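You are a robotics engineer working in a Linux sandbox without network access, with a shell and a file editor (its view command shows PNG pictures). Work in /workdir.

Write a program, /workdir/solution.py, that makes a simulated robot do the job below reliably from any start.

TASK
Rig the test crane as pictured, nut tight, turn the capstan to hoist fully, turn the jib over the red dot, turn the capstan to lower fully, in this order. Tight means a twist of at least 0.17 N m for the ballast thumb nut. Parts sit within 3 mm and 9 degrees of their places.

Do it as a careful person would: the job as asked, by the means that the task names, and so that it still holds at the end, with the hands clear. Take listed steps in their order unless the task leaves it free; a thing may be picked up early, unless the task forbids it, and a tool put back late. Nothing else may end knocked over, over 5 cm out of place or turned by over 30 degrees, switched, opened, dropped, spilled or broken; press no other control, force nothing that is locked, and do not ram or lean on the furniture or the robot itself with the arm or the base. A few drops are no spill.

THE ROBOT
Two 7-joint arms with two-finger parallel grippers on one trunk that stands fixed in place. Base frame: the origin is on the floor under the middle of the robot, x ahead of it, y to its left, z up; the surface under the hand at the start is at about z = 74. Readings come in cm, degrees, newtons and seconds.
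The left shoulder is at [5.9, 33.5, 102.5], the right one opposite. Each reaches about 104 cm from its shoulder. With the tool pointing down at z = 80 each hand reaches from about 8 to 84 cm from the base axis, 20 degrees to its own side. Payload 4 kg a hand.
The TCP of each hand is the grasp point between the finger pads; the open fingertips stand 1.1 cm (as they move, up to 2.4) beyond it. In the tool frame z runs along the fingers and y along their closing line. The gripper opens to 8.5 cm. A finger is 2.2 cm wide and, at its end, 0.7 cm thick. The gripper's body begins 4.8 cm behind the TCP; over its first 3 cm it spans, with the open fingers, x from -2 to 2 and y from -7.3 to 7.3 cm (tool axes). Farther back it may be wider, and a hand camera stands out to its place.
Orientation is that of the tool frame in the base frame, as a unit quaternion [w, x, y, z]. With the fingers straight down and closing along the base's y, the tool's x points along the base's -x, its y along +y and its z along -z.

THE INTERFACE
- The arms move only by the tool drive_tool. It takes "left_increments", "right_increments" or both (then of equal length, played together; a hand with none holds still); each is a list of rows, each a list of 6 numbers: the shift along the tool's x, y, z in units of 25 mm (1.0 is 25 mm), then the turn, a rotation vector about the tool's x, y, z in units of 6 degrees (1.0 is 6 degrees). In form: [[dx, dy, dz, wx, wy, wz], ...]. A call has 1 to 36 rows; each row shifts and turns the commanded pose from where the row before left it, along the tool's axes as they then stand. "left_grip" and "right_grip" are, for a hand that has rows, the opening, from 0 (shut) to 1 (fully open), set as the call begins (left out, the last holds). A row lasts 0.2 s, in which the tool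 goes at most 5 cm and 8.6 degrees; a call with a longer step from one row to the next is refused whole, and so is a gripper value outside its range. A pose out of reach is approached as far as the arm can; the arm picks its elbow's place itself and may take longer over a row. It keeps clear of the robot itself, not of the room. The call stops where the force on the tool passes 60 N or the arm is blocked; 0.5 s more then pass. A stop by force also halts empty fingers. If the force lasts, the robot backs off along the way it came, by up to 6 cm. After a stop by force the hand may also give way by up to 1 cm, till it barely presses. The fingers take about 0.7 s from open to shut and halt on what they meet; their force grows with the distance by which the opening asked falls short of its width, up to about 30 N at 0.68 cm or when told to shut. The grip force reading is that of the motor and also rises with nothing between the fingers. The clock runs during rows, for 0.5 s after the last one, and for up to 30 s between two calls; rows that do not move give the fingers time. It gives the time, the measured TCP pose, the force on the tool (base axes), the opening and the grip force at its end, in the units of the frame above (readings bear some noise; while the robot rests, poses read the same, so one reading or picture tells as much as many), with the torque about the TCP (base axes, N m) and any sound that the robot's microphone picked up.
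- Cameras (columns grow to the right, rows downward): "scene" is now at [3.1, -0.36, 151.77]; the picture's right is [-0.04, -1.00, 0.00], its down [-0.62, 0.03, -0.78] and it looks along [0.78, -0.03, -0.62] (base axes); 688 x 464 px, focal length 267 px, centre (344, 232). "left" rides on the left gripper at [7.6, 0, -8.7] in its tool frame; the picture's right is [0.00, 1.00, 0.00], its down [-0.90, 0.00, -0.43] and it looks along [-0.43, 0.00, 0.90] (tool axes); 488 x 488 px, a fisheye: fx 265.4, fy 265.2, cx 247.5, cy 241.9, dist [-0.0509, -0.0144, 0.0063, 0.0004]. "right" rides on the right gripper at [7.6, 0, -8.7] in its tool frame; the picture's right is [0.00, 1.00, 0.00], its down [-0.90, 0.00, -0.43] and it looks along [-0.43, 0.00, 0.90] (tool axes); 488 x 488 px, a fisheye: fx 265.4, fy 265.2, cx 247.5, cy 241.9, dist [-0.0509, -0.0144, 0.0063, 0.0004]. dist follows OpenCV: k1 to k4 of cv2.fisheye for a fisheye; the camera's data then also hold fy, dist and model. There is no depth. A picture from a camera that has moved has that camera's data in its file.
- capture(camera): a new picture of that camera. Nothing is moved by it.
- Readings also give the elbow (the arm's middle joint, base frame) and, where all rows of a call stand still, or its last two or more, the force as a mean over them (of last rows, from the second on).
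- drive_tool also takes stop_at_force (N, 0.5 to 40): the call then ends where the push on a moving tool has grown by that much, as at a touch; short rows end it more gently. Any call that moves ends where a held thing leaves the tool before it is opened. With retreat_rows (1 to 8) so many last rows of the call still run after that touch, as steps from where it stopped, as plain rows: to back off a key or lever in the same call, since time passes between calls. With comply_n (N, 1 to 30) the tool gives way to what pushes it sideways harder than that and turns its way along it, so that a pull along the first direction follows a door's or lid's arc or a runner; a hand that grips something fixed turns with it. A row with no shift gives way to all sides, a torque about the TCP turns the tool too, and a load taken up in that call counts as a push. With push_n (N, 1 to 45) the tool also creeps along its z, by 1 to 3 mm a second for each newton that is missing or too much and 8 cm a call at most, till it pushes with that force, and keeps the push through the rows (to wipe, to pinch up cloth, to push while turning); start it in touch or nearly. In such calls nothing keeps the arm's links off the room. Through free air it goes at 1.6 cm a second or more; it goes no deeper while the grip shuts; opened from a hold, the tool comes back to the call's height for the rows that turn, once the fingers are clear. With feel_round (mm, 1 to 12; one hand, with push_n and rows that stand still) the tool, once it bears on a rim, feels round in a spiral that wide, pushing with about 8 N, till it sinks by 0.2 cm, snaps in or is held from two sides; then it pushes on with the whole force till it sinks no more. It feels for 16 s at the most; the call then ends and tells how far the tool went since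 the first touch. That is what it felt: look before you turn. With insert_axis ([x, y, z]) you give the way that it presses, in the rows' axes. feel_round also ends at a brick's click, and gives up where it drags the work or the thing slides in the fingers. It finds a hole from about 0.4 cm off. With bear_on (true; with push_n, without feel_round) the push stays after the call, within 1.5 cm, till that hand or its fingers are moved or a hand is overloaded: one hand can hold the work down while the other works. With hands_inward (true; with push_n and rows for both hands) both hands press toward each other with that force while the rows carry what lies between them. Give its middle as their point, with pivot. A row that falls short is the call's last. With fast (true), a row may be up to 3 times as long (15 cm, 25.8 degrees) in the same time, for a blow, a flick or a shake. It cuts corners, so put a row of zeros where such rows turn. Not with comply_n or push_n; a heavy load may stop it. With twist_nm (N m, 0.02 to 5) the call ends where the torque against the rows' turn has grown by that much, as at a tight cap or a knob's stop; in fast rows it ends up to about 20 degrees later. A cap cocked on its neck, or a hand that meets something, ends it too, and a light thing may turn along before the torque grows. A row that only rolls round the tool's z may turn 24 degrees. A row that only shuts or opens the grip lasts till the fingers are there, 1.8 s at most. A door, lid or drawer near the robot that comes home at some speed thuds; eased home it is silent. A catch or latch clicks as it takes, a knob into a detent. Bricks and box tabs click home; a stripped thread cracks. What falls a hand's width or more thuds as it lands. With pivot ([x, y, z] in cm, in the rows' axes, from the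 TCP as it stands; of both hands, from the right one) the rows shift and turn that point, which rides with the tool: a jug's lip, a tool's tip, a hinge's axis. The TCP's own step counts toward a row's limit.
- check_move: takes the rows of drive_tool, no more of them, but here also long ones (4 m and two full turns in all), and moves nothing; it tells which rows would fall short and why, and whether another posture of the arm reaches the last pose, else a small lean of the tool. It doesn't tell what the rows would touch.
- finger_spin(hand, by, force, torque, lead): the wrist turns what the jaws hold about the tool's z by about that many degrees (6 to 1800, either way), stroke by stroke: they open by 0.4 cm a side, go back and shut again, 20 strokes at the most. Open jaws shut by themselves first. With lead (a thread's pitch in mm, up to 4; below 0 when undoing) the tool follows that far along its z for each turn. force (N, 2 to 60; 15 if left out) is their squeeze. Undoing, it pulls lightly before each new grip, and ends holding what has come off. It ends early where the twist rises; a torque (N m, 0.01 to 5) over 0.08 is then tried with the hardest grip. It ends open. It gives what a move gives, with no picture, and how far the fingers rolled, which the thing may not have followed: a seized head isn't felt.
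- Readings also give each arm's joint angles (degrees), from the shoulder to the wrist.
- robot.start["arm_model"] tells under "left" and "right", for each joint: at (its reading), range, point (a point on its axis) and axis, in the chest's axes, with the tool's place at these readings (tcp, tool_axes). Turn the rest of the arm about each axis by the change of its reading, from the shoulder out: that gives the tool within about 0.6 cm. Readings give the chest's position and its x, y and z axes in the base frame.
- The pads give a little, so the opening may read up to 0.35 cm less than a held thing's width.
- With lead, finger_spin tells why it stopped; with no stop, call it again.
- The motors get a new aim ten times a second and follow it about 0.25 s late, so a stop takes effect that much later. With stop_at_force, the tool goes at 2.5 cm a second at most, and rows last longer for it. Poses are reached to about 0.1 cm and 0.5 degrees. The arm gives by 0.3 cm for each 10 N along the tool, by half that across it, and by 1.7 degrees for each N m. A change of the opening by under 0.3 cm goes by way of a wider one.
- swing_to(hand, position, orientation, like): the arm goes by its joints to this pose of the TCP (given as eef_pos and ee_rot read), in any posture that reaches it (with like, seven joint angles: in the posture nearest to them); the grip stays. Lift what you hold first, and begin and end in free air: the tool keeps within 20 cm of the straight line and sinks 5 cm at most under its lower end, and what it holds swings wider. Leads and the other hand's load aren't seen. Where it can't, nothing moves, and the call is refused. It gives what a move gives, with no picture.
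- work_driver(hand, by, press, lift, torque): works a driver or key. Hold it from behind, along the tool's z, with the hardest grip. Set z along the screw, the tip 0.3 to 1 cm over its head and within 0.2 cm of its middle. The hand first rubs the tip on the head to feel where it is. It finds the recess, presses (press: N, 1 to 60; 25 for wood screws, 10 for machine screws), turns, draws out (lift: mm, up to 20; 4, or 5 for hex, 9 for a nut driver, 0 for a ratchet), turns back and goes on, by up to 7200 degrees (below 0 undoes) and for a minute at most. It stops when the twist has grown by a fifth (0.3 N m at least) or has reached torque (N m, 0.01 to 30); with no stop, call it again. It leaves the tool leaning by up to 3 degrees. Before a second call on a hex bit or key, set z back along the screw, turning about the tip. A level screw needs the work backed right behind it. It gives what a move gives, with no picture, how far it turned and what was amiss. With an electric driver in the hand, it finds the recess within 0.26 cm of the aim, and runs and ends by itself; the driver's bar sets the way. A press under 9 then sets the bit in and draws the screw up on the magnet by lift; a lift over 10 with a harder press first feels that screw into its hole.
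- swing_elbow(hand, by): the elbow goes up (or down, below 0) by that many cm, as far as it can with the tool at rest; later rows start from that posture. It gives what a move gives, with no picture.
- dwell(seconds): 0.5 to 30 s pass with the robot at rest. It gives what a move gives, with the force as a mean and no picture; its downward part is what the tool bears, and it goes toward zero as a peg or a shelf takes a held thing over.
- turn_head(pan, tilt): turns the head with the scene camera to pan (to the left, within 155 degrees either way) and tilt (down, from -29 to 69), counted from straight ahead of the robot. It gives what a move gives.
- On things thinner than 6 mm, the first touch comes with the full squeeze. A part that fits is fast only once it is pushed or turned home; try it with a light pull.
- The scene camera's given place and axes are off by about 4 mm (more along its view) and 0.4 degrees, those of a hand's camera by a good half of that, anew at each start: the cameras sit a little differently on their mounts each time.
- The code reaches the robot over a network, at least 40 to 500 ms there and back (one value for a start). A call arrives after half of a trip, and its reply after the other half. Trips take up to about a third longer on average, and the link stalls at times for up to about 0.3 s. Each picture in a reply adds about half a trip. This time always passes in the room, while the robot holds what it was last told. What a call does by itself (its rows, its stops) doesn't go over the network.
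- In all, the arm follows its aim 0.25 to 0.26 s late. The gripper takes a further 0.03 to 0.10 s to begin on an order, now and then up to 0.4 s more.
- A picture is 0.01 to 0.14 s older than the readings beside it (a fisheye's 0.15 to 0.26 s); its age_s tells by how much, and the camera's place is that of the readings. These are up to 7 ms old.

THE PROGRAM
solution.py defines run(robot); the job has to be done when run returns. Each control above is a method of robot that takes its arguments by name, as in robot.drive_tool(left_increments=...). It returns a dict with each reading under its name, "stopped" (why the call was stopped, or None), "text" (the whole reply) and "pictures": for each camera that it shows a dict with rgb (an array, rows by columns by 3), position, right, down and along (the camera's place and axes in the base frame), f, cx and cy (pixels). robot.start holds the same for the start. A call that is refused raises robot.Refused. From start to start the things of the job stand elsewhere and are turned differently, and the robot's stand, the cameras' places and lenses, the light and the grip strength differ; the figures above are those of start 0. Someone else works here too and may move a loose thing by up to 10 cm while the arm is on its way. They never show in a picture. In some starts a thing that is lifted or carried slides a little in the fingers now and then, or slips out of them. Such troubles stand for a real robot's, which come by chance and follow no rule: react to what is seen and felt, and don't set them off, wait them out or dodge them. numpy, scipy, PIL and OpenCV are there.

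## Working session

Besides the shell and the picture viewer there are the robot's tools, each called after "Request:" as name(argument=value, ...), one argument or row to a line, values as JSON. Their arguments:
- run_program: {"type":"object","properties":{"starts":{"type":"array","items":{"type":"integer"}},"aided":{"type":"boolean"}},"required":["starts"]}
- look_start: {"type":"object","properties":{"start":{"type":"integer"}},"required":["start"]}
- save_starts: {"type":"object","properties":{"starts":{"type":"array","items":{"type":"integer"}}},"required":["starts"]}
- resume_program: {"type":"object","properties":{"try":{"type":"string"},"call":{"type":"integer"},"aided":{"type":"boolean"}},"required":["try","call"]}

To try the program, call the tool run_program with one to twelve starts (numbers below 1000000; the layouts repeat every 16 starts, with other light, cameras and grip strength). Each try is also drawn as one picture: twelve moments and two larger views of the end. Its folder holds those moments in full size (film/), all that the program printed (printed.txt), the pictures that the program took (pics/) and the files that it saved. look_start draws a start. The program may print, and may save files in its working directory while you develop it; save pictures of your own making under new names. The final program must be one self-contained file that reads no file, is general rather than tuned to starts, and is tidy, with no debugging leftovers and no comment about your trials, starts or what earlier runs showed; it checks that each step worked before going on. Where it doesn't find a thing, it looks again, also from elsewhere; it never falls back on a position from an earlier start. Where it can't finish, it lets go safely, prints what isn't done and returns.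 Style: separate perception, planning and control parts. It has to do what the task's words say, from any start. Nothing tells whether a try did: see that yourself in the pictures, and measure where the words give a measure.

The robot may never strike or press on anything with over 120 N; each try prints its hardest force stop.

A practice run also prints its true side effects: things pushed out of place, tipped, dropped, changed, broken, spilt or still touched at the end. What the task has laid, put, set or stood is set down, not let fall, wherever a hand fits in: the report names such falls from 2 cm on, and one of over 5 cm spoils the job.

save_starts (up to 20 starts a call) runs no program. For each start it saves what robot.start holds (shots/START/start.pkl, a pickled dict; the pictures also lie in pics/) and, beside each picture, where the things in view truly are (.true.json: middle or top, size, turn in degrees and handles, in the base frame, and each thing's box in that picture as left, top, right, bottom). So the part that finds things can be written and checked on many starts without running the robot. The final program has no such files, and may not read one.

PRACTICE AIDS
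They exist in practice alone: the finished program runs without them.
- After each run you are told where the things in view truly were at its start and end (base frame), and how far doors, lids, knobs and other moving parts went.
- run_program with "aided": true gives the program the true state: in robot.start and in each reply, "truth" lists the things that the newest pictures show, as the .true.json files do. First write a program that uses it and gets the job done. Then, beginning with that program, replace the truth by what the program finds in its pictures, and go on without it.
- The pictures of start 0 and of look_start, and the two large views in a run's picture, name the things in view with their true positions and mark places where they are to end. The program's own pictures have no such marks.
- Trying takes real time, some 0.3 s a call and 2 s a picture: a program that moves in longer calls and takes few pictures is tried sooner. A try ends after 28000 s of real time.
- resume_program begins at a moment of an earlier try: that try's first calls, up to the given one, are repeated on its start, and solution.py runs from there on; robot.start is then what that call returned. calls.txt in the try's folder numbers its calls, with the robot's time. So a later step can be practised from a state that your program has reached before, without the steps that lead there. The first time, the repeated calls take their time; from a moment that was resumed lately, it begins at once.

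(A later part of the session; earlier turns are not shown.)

View /workdir/start0/pics/000_scene.png

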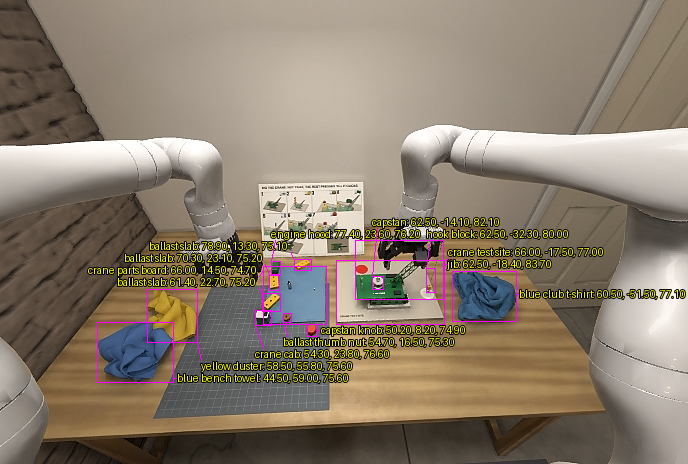

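```bash
cd /workdir; cat dev/hooks.py; cat dev/ed.py; cat dev/lib.py; cat dev/lg.sh; ls dev runs
```

```text
# ---- development hooks ----
import pickle, time, traceback, sys
_LOG = open("log.txt", "w", buffering=1)
_REP = open("replies.pkl", "wb")
_S = {"n": 0, "truth": [], "pic": 0, "cpu": time.process_time(), "bench": None}
_NAMES = {"ballast slab": "ballast slab", "thumb nut": "ballast thumb nut", "engine hood": "engine hood",
          "exhaust stack": "exhaust stack", "cab": "crane cab", "capstan knob": "capstan knob", "crane": "jib",
          "parts board": "crane parts board"}
def _log(*a): print(*a, file=_LOG)
def _r(v, n=2): return np.round(np.asarray(v, float), n).tolist()
_print = print
def print(*a, **k):
    if "file" not in k: _print("#####", *a, file=_LOG); a = ("%.0f" % _S.get("clock", 0),) + a
    _print(*a, **k)
def _stack():
    names = []; f = sys._getframe(2)
    while f:
        n = f.f_code.co_name
        if n not in ("call", "_call", "<lambda>", "persist", "job", "run", "_run", "inner", "<module>", "drive", "<genexpr>", "_persist") and f.f_globals is globals(): names.append(n)
        f = f.f_back
    return ">".join(names[::-1][-4:])
_old_call = Body.call
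def _call(self, control, **arguments):
    cpu = time.process_time() - _S["cpu"]
    try:
        reply = _old_call(self, control, **arguments)
    except Setback as e:
        pickle.dump((control, arguments, str(e)), _REP); _log("REFUSED", control, e); raise
    _S["n"] += 1
    if type(self.robot).__name__ not in ("R", "Mock"): pickle.dump((control, arguments, dict(reply)), _REP); _REP.flush()
    if reply.get("truth"):
        t = reply["truth"]; _S["truth"] = t["things"] if isinstance(t, dict) else t
    _S["clock"] = self.readings["clock"]
    side = arguments.get("hand") or arguments.get("camera") or ("left" if "left_increments" in arguments else "right")
    extra = [l for l in reply["text"].split("\n") if l and not l.startswith(("left_", "right_", "chest", "head pan", "clock", "truth"))]
    extra = "|".join(extra).replace("the force on the tool changed by as much as was asked; the commanded pose now lies on the row's line, as far along as the tool got", "TOUCH")
    short = {k: (len(v) if "increments" in k else _r(v)) for k, v in arguments.items() if k not in ("hand", "camera", "like", "orientation")}
    line = "%d t=%.1f cpu=%.1f %s %s %s %s" % (_S["n"], _S["clock"], cpu, _stack(), control, side[0], " ".join("%s=%s" % (k.replace(side + "_", "")[:6], v) for k, v in short.items()))
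    b = _S["bench"]
    if b and side in ("left", "right") and control not in ("check_move", "capture"):
        arm = getattr(b, side)
        line += " -> %s F%s M%s w%.2f j%s" % (_r(arm.station), _r(arm.read("contact_force"), 1), _r(arm.read("wrist_torque")), arm.width, [int(j) for j in arm.read("joint angles")])
    if control == "capture": _S["pic"] += 1; extra = "PIC %d" % _S["pic"]
    _log(line, extra[:400])
    _S["cpu"] = time.process_time()
    return reply
Body.call = _call
def _thing(t):
    if t is None: return "None"
    s = "%s %s yaw %.1f tilt %.1f" % (t.shape.name, _r(t.pose[:3, 3] if t.shape.name == "crane" else t.middle), heading(t.pose[:3, 0]), t.tilt)
    c = [u for u in _S["truth"] if u["name"] == _NAMES.get(t.shape.name)]
    if c:
        key = "pivot" if t.shape.name == "crane" else "centre"; mine = t.pose[:3, 3] if key == "pivot" else t.middle
        u = min(c, key=lambda u: np.linalg.norm(mine - u[key]))
        s += " ERR %s tyaw %s ttilt %s" % (_r(mine - u[key]), u.get("yaw", u.get("now")), u.get("tilt"))
    return s
def _show(r, name, a):
    if isinstance(r, Match):
        t = Thing(r.thing.shape, a[1].carrier @ r.thing.pose) if name == "fit_held" else r.thing
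        return "%s score %.1f col %.2f rim %.2f shown %.2f" % (_thing(t), r.score, r.colour, r.rim, r.shown) + (" HELD d%s" % _r(difference(r.thing.pose, a[0].pose)) if name == "fit_held" else "")
    if isinstance(r, Thing): return _thing(r)
    if isinstance(r, list): return " ; ".join(_show(x, name, a) for x in r)
    return str(r)
def _wrap(name, owner=None):
    old = getattr(owner, name) if owner else globals()[name]
    def inner(*a, **k):
        r = old(*a, **k)
        if name != "judge" or sys._getframe(1).f_code.co_name in ("pick", "calibrate"): _log("   *", name, _show(r, name, a))
        return r
    setattr(owner, name, inner) if owner else globals().__setitem__(name, inner)
for _n in ("recognise", "fit_held", "refind", "fit_on_peg", "hook_height", "scan_colours", "find_stack", "judge"): _wrap(_n)
for _n in ("lower", "engage", "gap_on_peg"): _wrap(_n, Fitter)
_old_init = Bench.__init__
def _init(self, robot): _old_init(self, robot); _S["bench"] = self
Bench.__init__ = _init
_old_run = run
def run(robot):
    if type(robot).__name__ not in ("R", "Mock"): pickle.dump(dict(robot.start), _REP)
    try:
        _old_run(robot)
    except Exception:
        print(traceback.format_exc()[-1500:])
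    print("calls", _S["n"], "pics", _S["pic"], "cpu %.0f" % time.process_time())
_ST = open("states.pkl", "wb")
_old_look = Arm.look
def _look(self):
    v = _old_look(self); w = _S["bench"].world
    P = lambda t: t and (t.shape.name, t.pose)
    pickle.dump(dict(pic=_S["pic"], side=self.side, carrier=v.carrier, mount=self.mount.frame, width=self.width, where=_stack(), held=P(self.held),
        crane=w.crane.pose, site=w.site.pose, dot=w.dot.pose, board=w.board.pose, leaflet=w.leaflet and w.leaflet.pose, fitted=len(w.fitted), loose=[P(t) for t in w.loose]), _ST); _ST.flush()
    return v
Arm.look = _look
def sub(path, old, new):
    path='/workdir/src/'+path; s=open(path).read()
    assert s.count(old)==1, (path, s.count(old), old[:70])
    open(path,'w').write(s.replace(old,new))
def cut(path, a, b, new):
    """replace from marker a up to (not including) marker b"""
    path='/workdir/src/'+path; s=open(path).read()
    assert s.count(a)==1, (path, s.count(a), a)
    i=s.index(a); j=s.index(b,i+1) if b else len(s)
    open(path,'w').write(s[:i]+new+s[j:])
import sys,time,glob,json,pickle
sys.path.insert(0,'/workdir/dev')
for _f in sorted(glob.glob('/workdir/src/[a-g]_*.py')): exec(compile(open(_f).read(),_f,'exec'))
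import geo
def cam_frame(c): return pose(c['position'],geo.axes(c).T)
def mkview(d,mount=None):
    if d.get('model')!='fisheye': return View(d,cam_frame(d),Mount(np.eye(4)))
    return View(d,cam_frame(d)@inverse(NOMINAL_MOUNT),mount or Mount(NOMINAL_MOUNT),d.get('width',8.5))
def T_(t): return t['things'] if isinstance(t,dict) else t
NAMES={SLAB:'ballast slab',NUT:'ballast thumb nut',HOOD:'engine hood',STACK:'exhaust stack',CAB:'crane cab',KNOB:'capstan knob'}
def draw(view,things,crop=None,N=488,others=()):
    im=(view.image*255).astype(np.uint8);k=1;c=np.zeros(2)
    if crop is not None:
        uv=view.project(crop.corners);c=(uv.min(0)+uv.max(0))/2;h=(uv.max(0)-uv.min(0)).max()/2*1.2+8;k=N/2/h
        A=np.array([[k,0,N/2-k*c[0]],[0,k,N/2-k*c[1]]]);im=cv2.warpAffine(im,A,(N,N),flags=cv2.INTER_CUBIC);c=A[:,2]
    im=np.ascontiguousarray(im)
    for t in things:
        p=view.outline(t.shape,t.pose[None],[o for o in others if o is not t])[1]
        for a in view.project(p): cv2.circle(im,tuple(int(x) for x in np.round((a*k+c)*8)),5 if crop is None else 8,(255,0,255),-1,cv2.LINE_AA,3)
    return im
BYNAME={s.name:s for s in NAMES}
def loadall(p):
    out=[]
    with open(p,'rb') as f:
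        while True:
            try: out.append(pickle.load(f))
            except EOFError: return out
class Run:
    def __init__(s,name):
        s.name=name; d='/workdir/runs/'+name; s.pics={}; n=0
        for c,a,r in loadall(d+'/replies.pkl')[1:]:
            if c=='capture' and not isinstance(r,str):
                n+=1; s.pics[n]=(r['pictures'][a['camera']],T_(r.get('truth') or []))
        s.states={x['pic']:x for x in loadall(d+'/states.pkl')}
        s.final={x['side']:x['mount'] for x in s.states.values()}
    def view(s,n):
        x=s.states[n]; return View(s.pics[n][0],x['carrier'],Mount(s.final[x['side']]),x['width'])
    def world(s,n):
        x=s.states[n]; w=World(Thing(CRANE,x['crane']),Thing(DOT,x['dot']),Thing(BOARD,x['board']),Thing(LEAFLET,x['leaflet']) if x['leaflet'] is not None else None)
        w.site=Thing(SITE,x['site']); w.doubt=0
        for f in FITTINGS[:x['fitted']]: w.add_fitted(f.part)
        w.loose=[Thing(BYNAME[a],b) for a,b in x['loose']]; return w
    def truth(s,n,name=None): return [t for t in s.pics[n][1] if name in (None,t['name'])]
    def held(s,n): a,b=s.states[n]['held']; return Thing(BYNAME[a],b)
def crop(view,p,half,N=240):
    uv=view.project(np.array(p,float)); h=half*view.focal[0]/np.linalg.norm(view.eye-p); k=N/2/h
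    A=np.array([[k,0,N/2-k*uv[0]],[0,k,N/2-k*uv[1]]]); return cv2.warpAffine((view.image*255).astype(np.uint8),A,(N,N),flags=cv2.INTER_CUBIC)
import re
from PIL import Image
class OldRun:
    def __init__(s,name,piv):
        s.d='/workdir/runs/'+name; s.states={}; w={}; s.piv=piv; s.mounts={}
        s.files=sorted((f for f in glob.glob(s.d+'/pics/*.png') if '/000_' not in f),key=lambda f:int(f.split('/')[-1].split('_')[0]))
        for l in open(s.d+'/log.txt'):
            m=re.search(r'drive_tool (\w) .* w([0-9.]+) j',l)
            if m: w[m[1]]=float(m[2])
            m=re.search(r'cpu=\S+ (\S+) capture (\w)  PIC (\d+)',l)
            if m: s.states[int(m[3])]=dict(where=m[1],width=w.get(m[2]),side=m[2])
    def view(s,n):
        f=s.files[n-1]; d=json.load(open(f[:-4]+'.json')); d['rgb']=np.array(Image.open(f).convert('RGB')); d['width']=s.states[n]['width']
        return mkview(d,s.mounts.get(s.states[n]['side']))
    def calibrate(s):
        import os
        f='/tmp/cal_%s.pkl'%s.d.split('/')[-1]; w=s.world()
        if os.path.exists(f):
            a,b,c,d,e=pickle.load(open(f,'rb')); s.mounts={'r':Mount(a),'l':Mount(b)}; w.crane=Thing(CRANE,c); w.site=Thing(SITE,c); w.board=Thing(BOARD,d); w.dot=Thing(DOT,e); return w
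        s.mounts={'r':Mount(NOMINAL_MOUNT),'l':Mount(NOMINAL_MOUNT)}
        R=[s.view(n) for n,x in s.states.items() if 'calib' in x['where'] and x['side']=='r'][-8:]
        L=[s.view(n) for n,x in s.states.items() if 'calib' in x['where'] and x['side']=='l'][:4]
        crane,=adjust([w.crane],[slack(0.6,0.01,0.03,1)],R,[],(8,6,4,3,2,2),s.mounts['r'])
        w.crane,w.site=crane,Thing(SITE,crane.pose); w.dot=refind(w.dot,R,[crane],2,0).thing
        w.board,_=adjust([w.board,crane],[slack(0.6,0.01,0.03,1),slack(0.03,0.01,0.03,0.1)],L,[],(8,6,4,3,2,2),s.mounts['l'])
        pickle.dump((s.mounts['r'].frame,s.mounts['l'].frame,crane.pose,w.board.pose,w.dot.pose),open(f,'wb')); return w
    def world(s,n=0):
        c=pose((*s.piv,80.68),turn(Z*-90)); w=World(Thing(CRANE,c),Thing(DOT,c@pose((-7.4,12.85,-5.38))),Thing(BOARD,pose((s.piv[0]+3.5,s.piv[1]+32,74))),Thing(LEAFLET,pose((s.piv[0]+31,s.piv[1]+16,74)))); w.doubt=0; return w
#!/bin/sh
grep -v "check_move.*every row" runs/$1/log.txt | sed 's/|\?\(left\|right\) joints allow[^|]*//; s/ j\[[^]]*\]//; s/cpu=[0-9.]* //; s/drive_tool //; s/increm=/n/; s/, /,/g'
dev:
V.pkl
arm0.py
base.py
cal_core.py
cal_crane.py
cal_parts.py
cal_site.py
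colstat.py
e1.py
e2.py
e3.py
e4.py
e5.py
e6.py
e6lib.py
e7.py
ed.py
geo.py
hooks.py
lg.sh
lib.py
mock.py
replay.py
show.py
solution_014.py
statehook.py
stats.py
store.pkl
t_cal.py
t_held.py
t_scan.py
t_scene.py
t_tip.py
t_tip2.py
t_tip3.py
t_world.py
tmp.py
undef.py

runs:
002_start1
003_start0
004_start0
005_start0
006_start0
007_start10
007_start11
007_start13
007_start2
007_start4
007_start7
007_start8
007_start9
008_start4
009_start4
009_start6
010_start4
011_start20
011_start36
011_start4
011_start52
013_start1
013_start11
013_start4
013_start7
014_start101
014_start102
014_start103
014_start104
014_start105
014_start106
014_start108
014_start109
014_start110
014_start111
014_start98
014_start99
015_start110
```

```bash
cd /workdir; cat dev/mock.py; cat dev/tmp.py
```

```text
"""kinematic mock: truth-based perception, crude contacts; tests flow and planners"""
import sys,os,pickle,json,time
os.makedirs('/tmp/mock%s'%sys.argv[1],exist_ok=True); os.chdir('/tmp/mock%s'%sys.argv[1])
exec(compile(open('/workdir/solution.py').read(),'solution.py','exec'))
NAMES={'ballast slab':SLAB,'ballast thumb nut':NUT,'engine hood':HOOD,'exhaust stack':STACK,'crane cab':CAB,'capstan knob':KNOB}
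import glob
def layout(n):
    T={}
    for f in glob.glob('/workdir/shots/%d/pics/*.true.json'%n):
        for t in json.load(open(f))['things']: T[t['name'],tuple(t['centre'])]=t
    return list(T.values())
class Mock:
    replay=1
    class Refused(Exception): pass
    def __init__(s,n):
        s.start=pickle.load(open('/workdir/shots/%d/start.pkl'%n,'rb')); s.R=dict(s.start); L=layout(n)
        piv=[t for t in L if t['name']=='jib'][0]['pivot']; s.crane=pose(piv,turn(Z*-90))
        s.w=World(Thing(CRANE,s.crane),Thing(DOT,s.crane@pose((-7.4,12.85,-5.38))),Thing(BOARD,pose((piv[0]+3.5,piv[1]+32,74))),Thing(LEAFLET,pose((piv[0]+31,piv[1]+16,74))))
        s.parts=[]
        for t in L:
            if t['name'] in NAMES:
                sh=NAMES[t['name']]; R=turn(Z*t['yaw'])
                if t['tilt']>45: R=R@turn(Y*90)
                elif t['tilt']>0:
                    loc=apply(inverse(s.w.board.pose),t['centre']); k=int(abs(loc[1])-10.5>abs(loc[0])-12.5); out=s.w.board.pose[:3,k]*np.sign(loc[k])
                    R=turn(np.cross(Z,out)*t['tilt'])@R
                s.parts.append(Thing(sh,pose(np.array(t['centre'])-R@sh.middle,R)))
        s.T={h:pose(s.R[h+'_eef_pos'],Rotation.from_quat(np.roll(s.R[h+'_ee_rot'],-1)).as_matrix()) for h in('left','right')}
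        s.held={}; s.cap=0; s.yaw={}
    def reply(s,stopped=None,text=''):
        b=_S['bench']
        for h,T in s.T.items():
            s.R[h+'_eef_pos']=T[:3,3]; s.R[h+'_ee_rot']=np.roll(Rotation.from_matrix(T[:3,:3]).as_quat(),1); s.R[h+'_contact_force']=[0,0,0]
            arm=getattr(b,h); e=arm.limb.easy_yaw(T); j=list(s.R[h+'_joint angles']); j[6]=arm.roll_sense*(station_of(T,e+arm.roll_sense*j[6])[5]-e)
            if abs(j[6])>175: _log('J7 OVER',h,j[6]); s.over=getattr(s,'over',0)+1
            s.R[h+'_joint angles']=j
        return {**s.R,'stopped':stopped,'text':text,'pictures':{c:None for c in('scene','left','right')}}
    def check_move(s,**k):
        rows=list(k.values())[0]; assert len(rows)<=36,len(rows)
        h=list(k)[0].split('_')[0]; T=s.T[h]; limb=getattr(_S['bench'],h).limb
        for r in rows:
            r=np.array(r); T=T@pose(r[:3]*2.5,turn(r[3:]*6))
            if limb.forearm(T)[1]>72.8: return s.reply(text='short')
        return s.reply(text='every row is in reach')
    def swing_to(s,hand,position,orientation,like):
        s.T[hand]=pose(position,Rotation.from_quat(np.roll(orientation,-1)).as_matrix()); s.R[hand+'_joint angles']=list(like); return s.reply()
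    def turn_head(s,**k): return s.reply()
    def dwell(s,**k): return s.reply()
    def capture(s,**k): return s.reply()
    def finger_spin(s,**k): return s.reply(text='torque asked for')
    def drive_tool(s,**k):
        h='left' if 'left_increments' in k else 'right'; rows=k[h+'_increments']; assert 1<=len(rows)<=36
        if h+'_grip' in k:
            w=k[h+'_grip']*8.5; p=min(s.parts,key=lambda p:np.linalg.norm(p.middle-s.T[h][:3,3])); H=inverse(s.T[h])@p.pose
            pw=np.ptp(apply(H,p.shape.corners)[:,1])
            if w<pw-.05 and np.linalg.norm(p.middle-s.T[h][:3,3])<3: s.held[h]=(p,H); w=pw
            else: s.held.pop(h,0)
            s.R[h+'_gripper_width']=w
        for r in rows:
            r=np.array(r); assert np.linalg.norm(r[:3])*2.5<=5 and np.linalg.norm(r[3:])*6<=8.6,r
            s.R['clock']+=.2
            N=s.T[h]@pose(r[:3]*2.5,turn(r[3:]*6))
            if h in s.held:
                p,H=s.held[h]; q=Thing(p.shape,N@H); loc=apply(inverse(s.crane),q.pose[:3,3]); dz=N[2,3]-s.T[h][2,3]
                f=FITTINGS[min(7,len(s.w.fitted))]; on=level_distance(loc,f.home)<.3
                if 'twist_nm' in k:
                    c=s.cap+r[5]*6
                    if not 0<=c<=300: return s.reply('twist')
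                    s.cap=c
                if 'stop_at_force' in k:
                    if dz<-1e-3 and (q.corners[:,2].min()<74-.05 or on and loc[2]<f.home[2]+(0 if f.shape is SLAB else .6)-.05): return s.reply('touch')
                    if dz>1e-3 and on and f.shape is NUT: return s.reply('touch')
                    if k['stop_at_force']==15:
                        o=s.crane; s.crane=nudged(s.crane,np.r_[0,0,0,0,0,-r[5]*6])
                        for u in s.parts: u.pose=s.crane@inverse(o)@u.pose
                if 'push_n' in k and on and f.shape is not NUT: N=shifted(N,Z*(f.home[2]-loc[2]))
                p.pose=N@H
            s.T[h]=N; s.reply()
        s.R['clock']+=.6
        return s.reply()
class V:
    def __init__(s,p,carrier,mount,width=None): s.carrier,s.mount,s.in_front=carrier,mount,[]
    eye=property(lambda s:(s.carrier@s.mount.frame)[:3,3])
View=V
Body.look=lambda s,a,b:None
find_world=lambda v:M.w
def refind(t,*a): return Match(Thing(t.shape,M.crane) if t.shape.name=='crane' else t,1,1,1,1)
adjust=lambda things,*a,**k:things
judge=lambda t,*a:Match(t,1,1,1,1)
def find_stack(views,c,span,world): return next((t for t in scan_colours(views[0],c,span,world,0,True) if t.shape is STACK),None)
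def scan_colours(view,c,span,world,wanted,stack=False): return [Thing(p.shape,p.pose) for p in M.parts if (stack or p.shape is not STACK) and np.abs(p.middle-c)[:2].max()<span and p.middle[2]<79 and all(level_distance(p.middle,q.middle)>1.5 for q in world.loose)]
def recognise(sh,views,spot,*a):
    p=min(M.parts,key=lambda p:np.linalg.norm(p.middle-spot)); return Match(Thing(p.shape,p.pose),1,1,1,1)
fit_held=lambda held,*a:Match(held,1,1,1,1)
fit_on_peg=lambda part,l,v,w:Match(w.on_crane(part),1,1,1,1)
hook_height=lambda v,w:HOOK_LOWERED+M.cap/300*7.85
M=Mock(int(sys.argv[1])); _print(len(M.parts),'parts')
if len(sys.argv)>2: exec(sys.argv[2])
run(M)
_print('over',getattr(M,'over',0))
from lib import *
import os
k=int(sys.argv[1]); res={}
def variants(rgb):
    image = cv2.GaussianBlur(rgb.astype(np.float32), (0, 0), 0.6) + 2
    light=image.mean(2); pallor=image.min(2)/image.max(2)
    around = cv2.medianBlur(light.clip(0, 255).astype(np.uint8), 41) + np.float32(2)
    wide = cv2.medianBlur(light.clip(0, 255).astype(np.uint8), 101) + np.float32(2)
    least=image.min(2); la=cv2.medianBlur(least.clip(0, 255).astype(np.uint8), 101) + np.float32(2)
    er=lambda a: cv2.morphologyEx(a.astype(np.float32),cv2.MORPH_OPEN,np.ones((5,5)))
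    return {'a':er(ramp(pallor,0.6,0.75)*ramp(light/around,1.0,1.25))*2-1,
            'b':er(ramp(pallor,0.6,0.75)*ramp(light/wide,1.0,1.25))*2-1,
            'c':er(ramp(pallor,0.6,0.75)*ramp(least/la,1.15,1.45))*2-1,
            'd':er(ramp(pallor,0.6,0.75)*ramp(least/la,1.15,1.45)*ramp(light,100,140))*2-1}
for d in sorted(glob.glob('runs/014_*'))[k::2]:
    r=Run(os.path.basename(d))
    ns=[n for n,x in r.states.items() if 'search' in x['where'] and x['fitted']<7]
    ns=ns[:12]+ns[12:][::max(1,len(ns[12:])//6)][:6]
    for n in ns:
        v=r.view(n); w=r.world(n); w.loose=[p for p in w.loose if p.shape is not CAB]
        f=v.frame; c=f[:3,3]+f[:3,2]*(f[2,3]-75)/-f[2,2]; t=r.truth(n,'crane cab')
        if t:
            top=np.array(t[0]['centre'])+1.9*Z
            vis=t[0]['tilt']<20 and np.abs(top[:2]-c[:2]).max()<14 and v.sees(top+np.array([[0,0,.2],[2,0,.2],[-2,0,.2],[0,2,.2],[0,-2,.2]]),w.fixtures()).all()
        for name,e in variants(r.pics[n][0]['rgb']).items():
            v.colours['x']=e; R=res.setdefault(name,[0,0,0,0,[]]); R[0]+=1
            b=[(s,a) for s,a in blobs(v,'x',c,16,TABLE+1.5,w.clutter('white')+w.loose) if 5<a<18]
            tr=[a for s,a in b if t and np.linalg.norm(v.project(s)-v.project(top))<25]
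            R[1]+=len(b)-len(tr)
            if t and vis:
                R[2]+=1; R[3]+=bool(tr)
                if not tr: R[4].append((d[-3:],n))
for k_,v in res.items(): print(k_,'views,false,visible,found',v)
```

```bash
cd /workdir; sh dev/lg.sh 014_start110 > /tmp/l110.txt; grep -n "#####" /tmp/l110.txt | head -30; n=$(grep -n "Now fitting the capstan knob" /tmp/l110.txt | cut -d: -f1); sed -n "$n,+120p" /tmp/l110.txt | grep -A70 "line_up" | cut -c1-220 | head -80
```

```text
1:##### Now finding the crane.
89:##### Now fitting the ballast slab.
150:##### Now fitting the ballast slab.
211:##### Now fitting the ballast slab.
269:##### Now fitting the thumb nut.
342:##### Now fitting the engine hood.
403:##### Now fitting the exhaust stack.
465:##### Now fitting the cab.
528:##### Now fitting the capstan knob.
615:##### Now hoisting.
808:##### Setback: the hook block doesn't come to the end of its travel.
1006:##### Setback: the hook block doesn't come to the end of its travel.
1192:##### Setback: the hook block doesn't come to the end of its travel.
1193:##### Not done: hoisting and all after it,since the hook block doesn't come to the end of its travel.
1196:##### calls 1217 pics 160 cpu 164
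552 t=922.9 fit>line_up>views>travel r n16 -> [54.78,-9.74,96.52,0.14,-0.33,83.68] F[0.4,0.0,0.5] M[-0.04,0.02,0.0] w2.96 
553 t=922.9 line_up>views>_look>look capture r  PIC 97
   * fit_held capstan knob [54.78,-9.79,94.71] yaw -96.3 tilt 0.3 ERR [-0.02,-0.09,-0.29] tyaw -57.0 ttilt 0 score 8.7 col 0.98 rim 0.59 shown 1.00 HELD d[-0.08,-0.0,0.09,0.03,0.01,0.0]
   * refind crane [62.56,-12.35,80.67] yaw -88.8 tilt 0.0 ERR [0.06,0.15,-0.03] tyaw 1.3 ttilt None score 450.4 col 0.98 rim 0.80 shown 0.74
555 t=925.5 fit>line_up>go>travel r n4 -> [62.62,-8.98,90.03,0.0,-0.0,90.81] F[-0.1,-0.6,0.0] M[0.02,0.01,0.01] w2.96 
556 t=926.5 fit>line_up>go>travel r n2 -> [62.42,-8.81,88.72,0.0,-0.0,91.3] F[0.3,-0.5,-0.9] M[0.0,0.06,0.01] w2.96 
557 t=926.5 fit>line_up>_look>look capture r  PIC 98
   * fit_held capstan knob [62.42,-8.87,86.91] yaw -88.7 tilt 0.0 ERR [0.02,-0.07,-0.29] tyaw -50.0 ttilt 0 score 7.2 col 0.89 rim 0.55 shown 1.00 HELD d[-0.08,0.0,0.08,0.04,0.01,0.0]
558 t=928.1 fit>insert>settle r n2 -> [62.47,-8.92,87.84,-0.0,0.16,91.3] F[-1.0,0.9,0.7] M[0.0,0.0,0.0] w2.96 
559 t=929.8 insert>engage>lower>feel r n8 stop_a=4.0 -> [62.45,-8.82,87.25,-0.0,0.16,91.3] F[-0.1,-0.3,0.9] M[-0.03,0.03,0.0] w2.96 |stopped in row 6 (right hand): TOUCH
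   * lower 0.5897312629233511
560 t=931.3 insert>engage>press_home>press r n4 push_n=7.0 -> [62.47,-8.81,87.24,0.08,-0.08,91.13] F[-1.6,-0.5,7.8] M[-0.07,0.03,-0.02] w2.96 
561 t=932.2 engage>press_home>press>ease r n1 -> [62.46,-8.81,87.25,0.08,-0.08,91.13] F[0.6,-0.3,3.2] M[-0.03,-0.02,-0.02] w2.96 
562 t=933.6 insert>engage>press_home>press r n4 push_n=12.0 -> [62.48,-8.79,87.24,0.0,-0.32,91.13] F[-0.6,-1.8,11.7] M[-0.09,0.04,-0.04] w2.96 
563 t=934.4 engage>press_home>press>ease r n1 -> [62.48,-8.79,87.24,0.08,-0.08,91.13] F[0.6,0.1,8.0] M[-0.04,-0.05,-0.01] w2.96 
564 t=935.8 insert>engage>press_home>press r n4 push_n=18.0 -> [62.49,-8.72,87.16,0.17,-0.32,91.13] F[-1.8,-0.5,15.8] M[-0.08,0.04,-0.03] w2.96 
565 t=936.6 engage>press_home>press>ease r n1 -> [62.48,-8.71,87.11,0.33,-0.32,91.78] F[0.6,1.0,7.3] M[0.0,0.0,-0.03] w2.96 
   * engage False
566 t=937.7 fit>insert r n2 -> [62.39,-8.91,87.18,-0.16,-0.0,91.46] F[-0.3,0.1,-0.9] M[0.0,0.0,-0.03] w2.96 
567 t=938.7 fit>insert>settle r n2 -> [62.43,-8.79,87.88,-0.16,-0.0,90.97] F[-0.4,0.2,-0.7] M[0.03,-0.01,0.06] w2.96 
568 t=939.5 fit>insert>settle r n1 -> [62.62,-8.88,87.82,0.24,-0.08,91.46] F[-0.9,-0.4,0.3] M[0.05,0.02,-0.01] w2.96 
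569 t=941.4 insert>engage>lower>feel r n8 stop_a=4.0 -> [62.68,-8.81,87.13,0.16,0.0,91.38] F[0.3,0.1,0.4] M[0.02,0.01,0.0] w2.96 |stopped in row 6 (right hand): TOUCH
   * lower 0.46973126292334655
570 t=942.8 insert>engage>press_home>press r n4 push_n=7.0 -> [62.69,-8.79,87.11,0.08,-0.08,91.38] F[-1.7,-0.5,7.4] M[0.0,0.08,0.0] w2.96 
571 t=943.6 engage>press_home>press>ease r n1 -> [62.7,-8.78,87.11,0.08,-0.08,91.38] F[-1.3,-0.5,4.9] M[-0.04,0.02,0.03] w2.96 
572 t=945.0 insert>engage>press_home>press r n4 push_n=12.0 -> [62.75,-8.73,87.13,0.25,-0.24,91.38] F[-2.1,0.1,13.2] M[-0.03,0.09,-0.03] w2.96 
573 t=945.9 engage>press_home>press>ease r n1 -> [62.73,-8.73,87.15,0.33,-0.48,91.46] F[1.3,0.2,5.6] M[0.01,0.01,-0.03] w2.96 
574 t=947.3 insert>engage>press_home>press r n4 push_n=18.0 -> [62.73,-8.7,87.1,0.33,-0.64,91.46] F[-0.6,0.1,16.9] M[-0.06,0.09,-0.04] w2.96 
575 t=948.1 engage>press_home>press>ease r n1 -> [62.74,-8.69,87.11,0.33,-0.64,91.46] F[-0.1,0.4,9.9] M[0.03,0.09,0.03] w2.96 
   * engage False
576 t=949.1 fit>insert r n2 -> [62.64,-8.81,87.07,0.08,-0.24,91.46] F[-1.1,-0.4,0.7] M[0.02,0.03,0.0] w2.96 
577 t=950.2 fit>insert>settle r n2 -> [62.6,-8.79,87.88,0.16,0.33,91.38] F[0.3,-0.6,0.0] M[-0.04,-0.02,-0.02] w2.96 
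578 t=951.0 fit>insert>settle r n1 -> [62.59,-8.77,88.01,-0.16,-0.16,90.97] F[0.5,0.3,-0.2] M[-0.01,-0.01,-0.01] w2.96 
579 t=951.9 fit>insert>settle r n1 -> [62.51,-8.77,87.84,-0.16,-0.0,90.97] F[-0.4,0.0,0.2] M[0.01,-0.02,0.0] w2.96 
580 t=953.7 insert>engage>lower>feel r n8 stop_a=4.0 -> [62.51,-8.88,86.98,-0.16,-0.0,90.97] F[0.8,0.0,-0.1] M[-0.04,0.02,0.01] w2.96 |stopped in row 6 (right hand): TOUCH
   * lower 0.3197312629233551
581 t=955.1 insert>engage>press_home>press r n4 push_n=7.0 -> [62.54,-8.87,86.95,-0.4,-0.08,90.97] F[-1.9,-3.5,7.5] M[-0.16,0.06,0.0] w2.96 
582 t=955.9 engage>press_home>press>ease r n1 -> [62.51,-8.9,86.94,-0.24,-0.08,90.89] F[-0.2,-2.1,2.6] M[-0.07,-0.03,-0.02] w2.96 
583 t=957.4 insert>engage>press_home>press r n4 push_n=12.0 -> [62.53,-8.92,86.91,-0.4,-0.25,90.89] F[-1.6,-3.1,11.7] M[-0.11,-0.02,0.01] w2.96 
584 t=958.2 engage>press_home>press>ease r n1 -> [62.51,-9.03,86.48,-0.08,-0.08,91.21] F[2.1,-2.3,0.0] M[-0.05,0.02,0.01] w2.96 
585 t=959.6 insert>engage>press_home>press r n4 push_n=18.0 -> [62.52,-9.05,86.28,0.01,-0.49,91.21] F[-3.6,-5.3,15.0] M[-0.03,0.09,0.04] w2.91 
586 t=960.5 engage>press_home>press>ease r n1 -> [62.52,-9.05,86.27,0.08,-0.24,91.13] F[-1.8,-4.5,10.0] M[0.01,0.0,0.0] w2.91 
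   * engage True
587 t=962.4 fit>release>set_fingers r n1 grip=0.44 -> [62.51,-9.05,86.34,0.08,-0.24,91.13] F[-0.2,-1.1,0.1] M[0.02,0.0,0.0] w3.78 
588 t=963.9 fit>withdraw r n4 -> [62.4,-9.06,90.21,0.08,-0.24,91.13] F[0.2,0.9,-0.8] M[-0.01,0.0,-0.01] w3.78 
590 t=965.4 fit>gap_on_peg>views>travel r n3 grip=0.12 -> [55.6,-10.2,94.62,-0.16,0.01,83.35] F[0.7,-0.3,-0.7] M[0.03,-0.02,-0.01] w1.05 
591 t=965.4 gap_on_peg>views>_look>look capture r  PIC 99
593 t=967.5 fit>gap_on_peg>views>travel r n5 grip=0.12 -> [66.62,-14.34,94.23,0.2,0.62,53.75] F[-0.7,0.5,0.7] M[0.02,0.02,0.01] w1.05 
594 t=968.5 fit>gap_on_peg>views>travel r n2 -> [66.76,-14.5,94.73,-0.36,-0.31,53.75] F[0.0,0.8,-0.8] M[-0.01,0.01,0.05] w1.05 
595 t=968.5 gap_on_peg>views>_look>look capture r  PIC 100
   * refind crane [62.54,-12.47,80.67] yaw -90.1 tilt 0.0 ERR [0.04,0.03,-0.03] tyaw 0.0 ttilt None score 823.7 col 0.98 rim 0.75 shown 0.70
   * fit_on_peg capstan knob [62.55,-9.05,84.82] yaw -90.2 tilt 0.4 ERR [0.05,-0.05,-0.08] tyaw -45.0 ttilt 0 score 18.7 col 0.84 rim 0.88 shown 1.00
   * gap_on_peg -0.02844547413117482
##### Now hoisting.
597 t=971.6 wind>look_over>views>travel r n5 grip=0.12 -> [55.73,-6.19,99.01,0.36,0.05,52.31] F[0.3,0.5,0.4] M[-0.01,0.0,-0.02] w1.05 
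598 t=971.6 look_over>views>_look>look capture r  PIC 101
600 t=973.9 wind>look_over>views>travel r n5 grip=0.12 -> [64.9,-18.59,99.13,-0.11,-0.02,21.79] F[0.2,0.3,0.0] M[0.01,-0.01,0.01] w1.05 
601 t=974.9 wind>look_over>views>travel r n2 -> [64.7,-18.22,99.06,-0.11,-0.02,22.26] F[0.3,0.5,-0.2] M[-0.01,-0.01,0.0] w1.05 
602 t=974.9 look_over>views>_look>look capture r  PIC 102
   * refind crane [62.48,-12.47,80.65] yaw -90.1 tilt 0.0 ERR [-0.02,0.03,-0.05] tyaw 0.0 ttilt None score 923.4 col 0.97 rim 0.75 shown 0.85
   * refind red dot [75.26,-5.1,75.29] yaw -7.8 tilt 0.0 score 46.9 col 1.00 rim 0.98 shown 1.00
604 t=978.9 wind>hook_height>views>travel r n10 grip=0.12 -> [68.21,-40.87,106.01,0.11,0.01,6.65] F[0.0,0.5,-0.1] M[-0.01,-0.01,-0.01] w1.05 
605 t=980.7 wind>hook_height>views>travel r n5 -> [68.27,-40.85,89.16,-0.11,-0.01,6.19] F[0.4,-0.1,-1.0] M[0.02,-0.01,-0.01] w1.05 
606 t=980.7 hook_height>views>_look>look capture r  PIC 103
608 t=983.7 wind>hook_height>views>travel r n9 grip=0.12 -> [53.43,-39.1,89.26,0.15,-0.21,-53.75] F[-0.1,-0.1,1.0] M[-0.04,0.01,-0.03] w1.05 
609 t=983.7 hook_height>views>_look>look capture r  PIC 104
   * hook_height -1.9972679982932533
611 t=991.0 turn_capstan>come_down>go>travel r n28 grip=0.49 -> [62.42,-8.77,105.77,-0.13,0.47,121.59] F[0.7,-0.5,0.2] M[-0.01,0.0,0.02] w4.15 
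612 t=992.6 turn_capstan>come_down>go>travel r n5 -> [62.44,-9.08,90.52,-0.11,-0.2,121.59] F[0.5,0.0,-0.2] M[-0.01,-0.01,-0.02] w4.15 
613 t=993.6 wind>turn_capstan>come_down>settle r n2 -> [62.56,-9.05,89.19,-0.01,-0.26,121.59] F[-0.6,0.4,0.5] M[0.01,0.0,-0.01] w4.15 
614 t=994.4 wind>turn_capstan>come_down>settle r n1 -> [62.57,-9.03,89.18,0.01,0.26,121.59] F[-0.1,0.1,0.4] M[-0.02,-0.03,-0.01] w4.15 
615 t=995.2 wind>turn_capstan>come_down>settle r n1 -> [62.43,-9.07,89.19,-0.09,0.31,121.59] F[-0.5,-0.4,0.0] M[-0.01,0.01,-0.03] w4.15 
616 t=996.0 wind>turn_capstan>come_down>settle r n1 -> [62.55,-9.08,89.09,-0.01,-0.26,121.08] F[0.3,0.7,-0.7] M[-0.01,0.06,0.0] w4.15 
617 t=998.0 wind>turn_capstan>come_down>feel r n7 stop_a=4.0 -> [62.44,-9.04,86.63,-0.04,0.16,121.59] F[-0.2,0.0,-0.7] M[0.04,0.01,-0.03] w4.15 
618 t=999.1 wind>turn_capstan>come_down>settle r n2 -> [62.53,-9.16,86.61,-0.04,0.16,121.59] F[-0.8,-0.1,-0.4] M[-0.03,-0.01,0.04] w4.15 
619 t=999.9 wind>turn_capstan>come_down>settle r n1 -> [62.52,-9.08,86.62,0.46,-0.12,121.59] F[1.0,-0.3,0.3] M[0.01,-0.02,0.0] w4.15 
620 t=1000.9 wind>turn_capstan>set_fingers r n1 grip=0.32 -> [62.52,-9.05,86.67,0.5,-0.28,121.59] F[1.0,-0.4,-0.5] M[-0.03,-0.01,-0.03] w2.92 
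```

```bash
cd /workdir; for d in runs/014_* runs/013_*; do echo $d; grep -h "fit_held capstan knob\|fit_on_peg capstan knob" $d/log.txt | sed 's/score.*//' | cut -c1-150; done
```

```text
runs/014_start101
   * fit_held capstan knob [55.49, -22.43, 94.3] yaw -75.9 tilt 0.3 ERR [-0.01, -0.13, -0.2] tyaw -98.0 ttilt 1 
   * fit_held capstan knob [62.39, -19.0, 87.1] yaw -88.9 tilt 0.1 ERR [-0.01, -0.1, -0.2] tyaw -111.0 ttilt 0 
   * fit_on_peg capstan knob [62.43, -19.07, 84.73] yaw -88.5 tilt 0.4 ERR [0.03, 0.03, -0.07] tyaw -110.0 ttilt 0 
runs/014_start102
   * fit_held capstan knob [64.86, -18.58, 94.48] yaw -74.3 tilt 0.5 ERR [0.06, -0.08, -0.32] tyaw 50.0 ttilt 0 
   * fit_held capstan knob [57.41, -18.99, 86.91] yaw -87.5 tilt 0.1 ERR [0.01, -0.09, -0.19] tyaw 37.0 ttilt 0 
   * fit_on_peg capstan knob [57.41, -19.06, 84.69] yaw -88.4 tilt 0.6 ERR [0.01, 0.04, -0.11] tyaw 37.0 ttilt 0 
runs/014_start103
   * fit_held capstan knob [54.89, -9.81, 94.47] yaw -96.9 tilt 0.1 ERR [-0.01, -0.11, -0.23] tyaw 22.0 ttilt 0 
   * fit_held capstan knob [62.48, -9.07, 87.14] yaw -89.6 tilt 0.0 ERR [-0.02, -0.07, -0.16] tyaw 29.0 ttilt 0 
   * fit_on_peg capstan knob [62.52, -9.13, 84.62] yaw -89.7 tilt 0.9 ERR [0.02, -0.03, -0.18] tyaw 29.0 ttilt 0 
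runs/014_start104
   * fit_held capstan knob [49.98, -9.99, 94.67] yaw -94.5 tilt 0.2 ERR [0.08, -0.09, -0.13] tyaw -19.0 ttilt 1 
   * fit_held capstan knob [57.36, -9.13, 87.13] yaw -87.0 tilt 0.2 ERR [0.06, -0.13, -0.17] tyaw -12.0 ttilt 1 
   * fit_on_peg capstan knob [57.44, -9.07, 84.74] yaw -87.5 tilt 0.3 ERR [0.04, 0.03, -0.06] tyaw -12.0 ttilt 0 
runs/014_start105
   * fit_held capstan knob [64.35, -16.83, 94.55] yaw -99.4 tilt 0.3 ERR [0.05, -0.03, -0.15] tyaw -113.0 ttilt 0 
   * fit_held capstan knob [57.34, -13.93, 86.87] yaw -87.1 tilt 0.1 ERR [0.04, -0.03, -0.23] tyaw -100.0 ttilt 0 
   * fit_on_peg capstan knob [57.35, -14.08, 84.65] yaw -86.4 tilt 1.1 ERR [0.05, 0.02, -0.15] tyaw -101.0 ttilt 0 
runs/014_start106
runs/014_start108
   * fit_held capstan knob [49.89, -9.83, 94.51] yaw -94.8 tilt 0.4 ERR [-0.01, -0.03, -0.29] tyaw 76.0 ttilt 1 
   * fit_held capstan knob [57.48, -9.04, 86.87] yaw -89.2 tilt 0.5 ERR [-0.02, -0.04, -0.23] tyaw 82.0 ttilt 1 
   * fit_on_peg capstan knob [57.49, -9.07, 84.74] yaw -90.2 tilt 0.6 ERR [-0.01, 0.03, -0.06] tyaw 81.0 ttilt 0 
runs/014_start109
   * fit_held capstan knob [54.94, -9.82, 94.33] yaw -96.5 tilt 0.1 ERR [0.04, -0.12, -0.17] tyaw -140.0 ttilt 0 
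   * fit_held capstan knob [62.41, -9.01, 87.04] yaw -90.0 tilt 0.2 ERR [0.01, -0.11, -0.16] tyaw -134.0 ttilt 0 
   * fit_on_peg capstan knob [62.51, -9.1, 84.7] yaw -90.2 tilt 0.6 ERR [0.01, 0.0, -0.1] tyaw -134.0 ttilt 0 
runs/014_start110
   * fit_held capstan knob [54.78, -9.79, 94.71] yaw -96.3 tilt 0.3 ERR [-0.02, -0.09, -0.29] tyaw -57.0 ttilt 0 
   * fit_held capstan knob [62.42, -8.87, 86.91] yaw -88.7 tilt 0.0 ERR [0.02, -0.07, -0.29] tyaw -50.0 ttilt 0 
   * fit_on_peg capstan knob [62.55, -9.05, 84.82] yaw -90.2 tilt 0.4 ERR [0.05, -0.05, -0.08] tyaw -45.0 ttilt 0 
runs/014_start111
runs/014_start98
   * fit_held capstan knob [54.83, -9.63, 94.39] yaw -96.7 tilt 0.3 ERR [0.03, -0.03, -0.21] tyaw -88.0 ttilt 0 
   * fit_held capstan knob [62.41, -9.12, 87.02] yaw -88.5 tilt 0.2 ERR [0.01, -0.02, -0.18] tyaw -80.0 ttilt 0 
   * fit_on_peg capstan knob [62.43, -9.08, 84.78] yaw -87.8 tilt 0.6 ERR [0.03, 0.02, -0.02] tyaw -80.0 ttilt 0 
runs/014_start99
   * fit_held capstan knob [54.72, -14.14, 94.44] yaw -101.2 tilt 0.2 ERR [0.02, -0.04, -0.16] tyaw 121.0 ttilt 0 
   * fit_held capstan knob [62.15, -14.02, 87.08] yaw -87.7 tilt 0.2 ERR [0.05, -0.02, -0.02] tyaw 134.0 ttilt 0 
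   * fit_on_peg capstan knob [62.38, -14.1, 84.76] yaw -87.1 tilt 0.8 ERR [-0.02, -0.0, -0.04] tyaw 135.0 ttilt 0 
runs/013_start1
   * fit_held capstan knob [54.83, -9.63, 94.38] yaw -96.5 tilt 1.5 ERR [0.03, -0.13, -0.22] tyaw -171.0 ttilt 0 
   * fit_held capstan knob [62.48, -9.09, 86.87] yaw -88.9 tilt 0.5 ERR [0.08, -0.09, -0.23] tyaw -163.0 ttilt 1 
   * fit_on_peg capstan knob [62.53, -9.08, 84.61] yaw -89.2 tilt 0.5 ERR [0.03, 0.02, -0.19] tyaw -163.0 ttilt 0 
runs/013_start11
   * fit_held capstan knob [55.33, -26.72, 94.49] yaw -80.9 tilt 0.3 ERR [0.03, -0.02, -0.21] tyaw 11.0 ttilt 0 
   * fit_held capstan knob [62.39, -24.03, 87.01] yaw -88.5 tilt 0.2 ERR [-0.01, -0.03, -0.19] tyaw 4.0 ttilt 1 
   * fit_on_peg capstan knob [62.46, -24.05, 84.65] yaw -89.4 tilt 0.9 ERR [-0.04, 0.05, -0.15] tyaw 4.0 ttilt 0 
runs/013_start4
   * fit_held capstan knob [50.74, -22.59, 94.32] yaw -74.7 tilt 1.4 ERR [0.04, -0.09, -0.18] tyaw 108.0 ttilt 0 
   * fit_held capstan knob [57.38, -19.02, 86.98] yaw -89.0 tilt 0.6 ERR [-0.02, -0.02, -0.12] tyaw 94.0 ttilt 2 
   * fit_on_peg capstan knob [57.35, -19.1, 84.79] yaw -87.4 tilt 0.8 ERR [0.05, -0.0, -0.01] tyaw 95.0 ttilt 0 
runs/013_start7
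```

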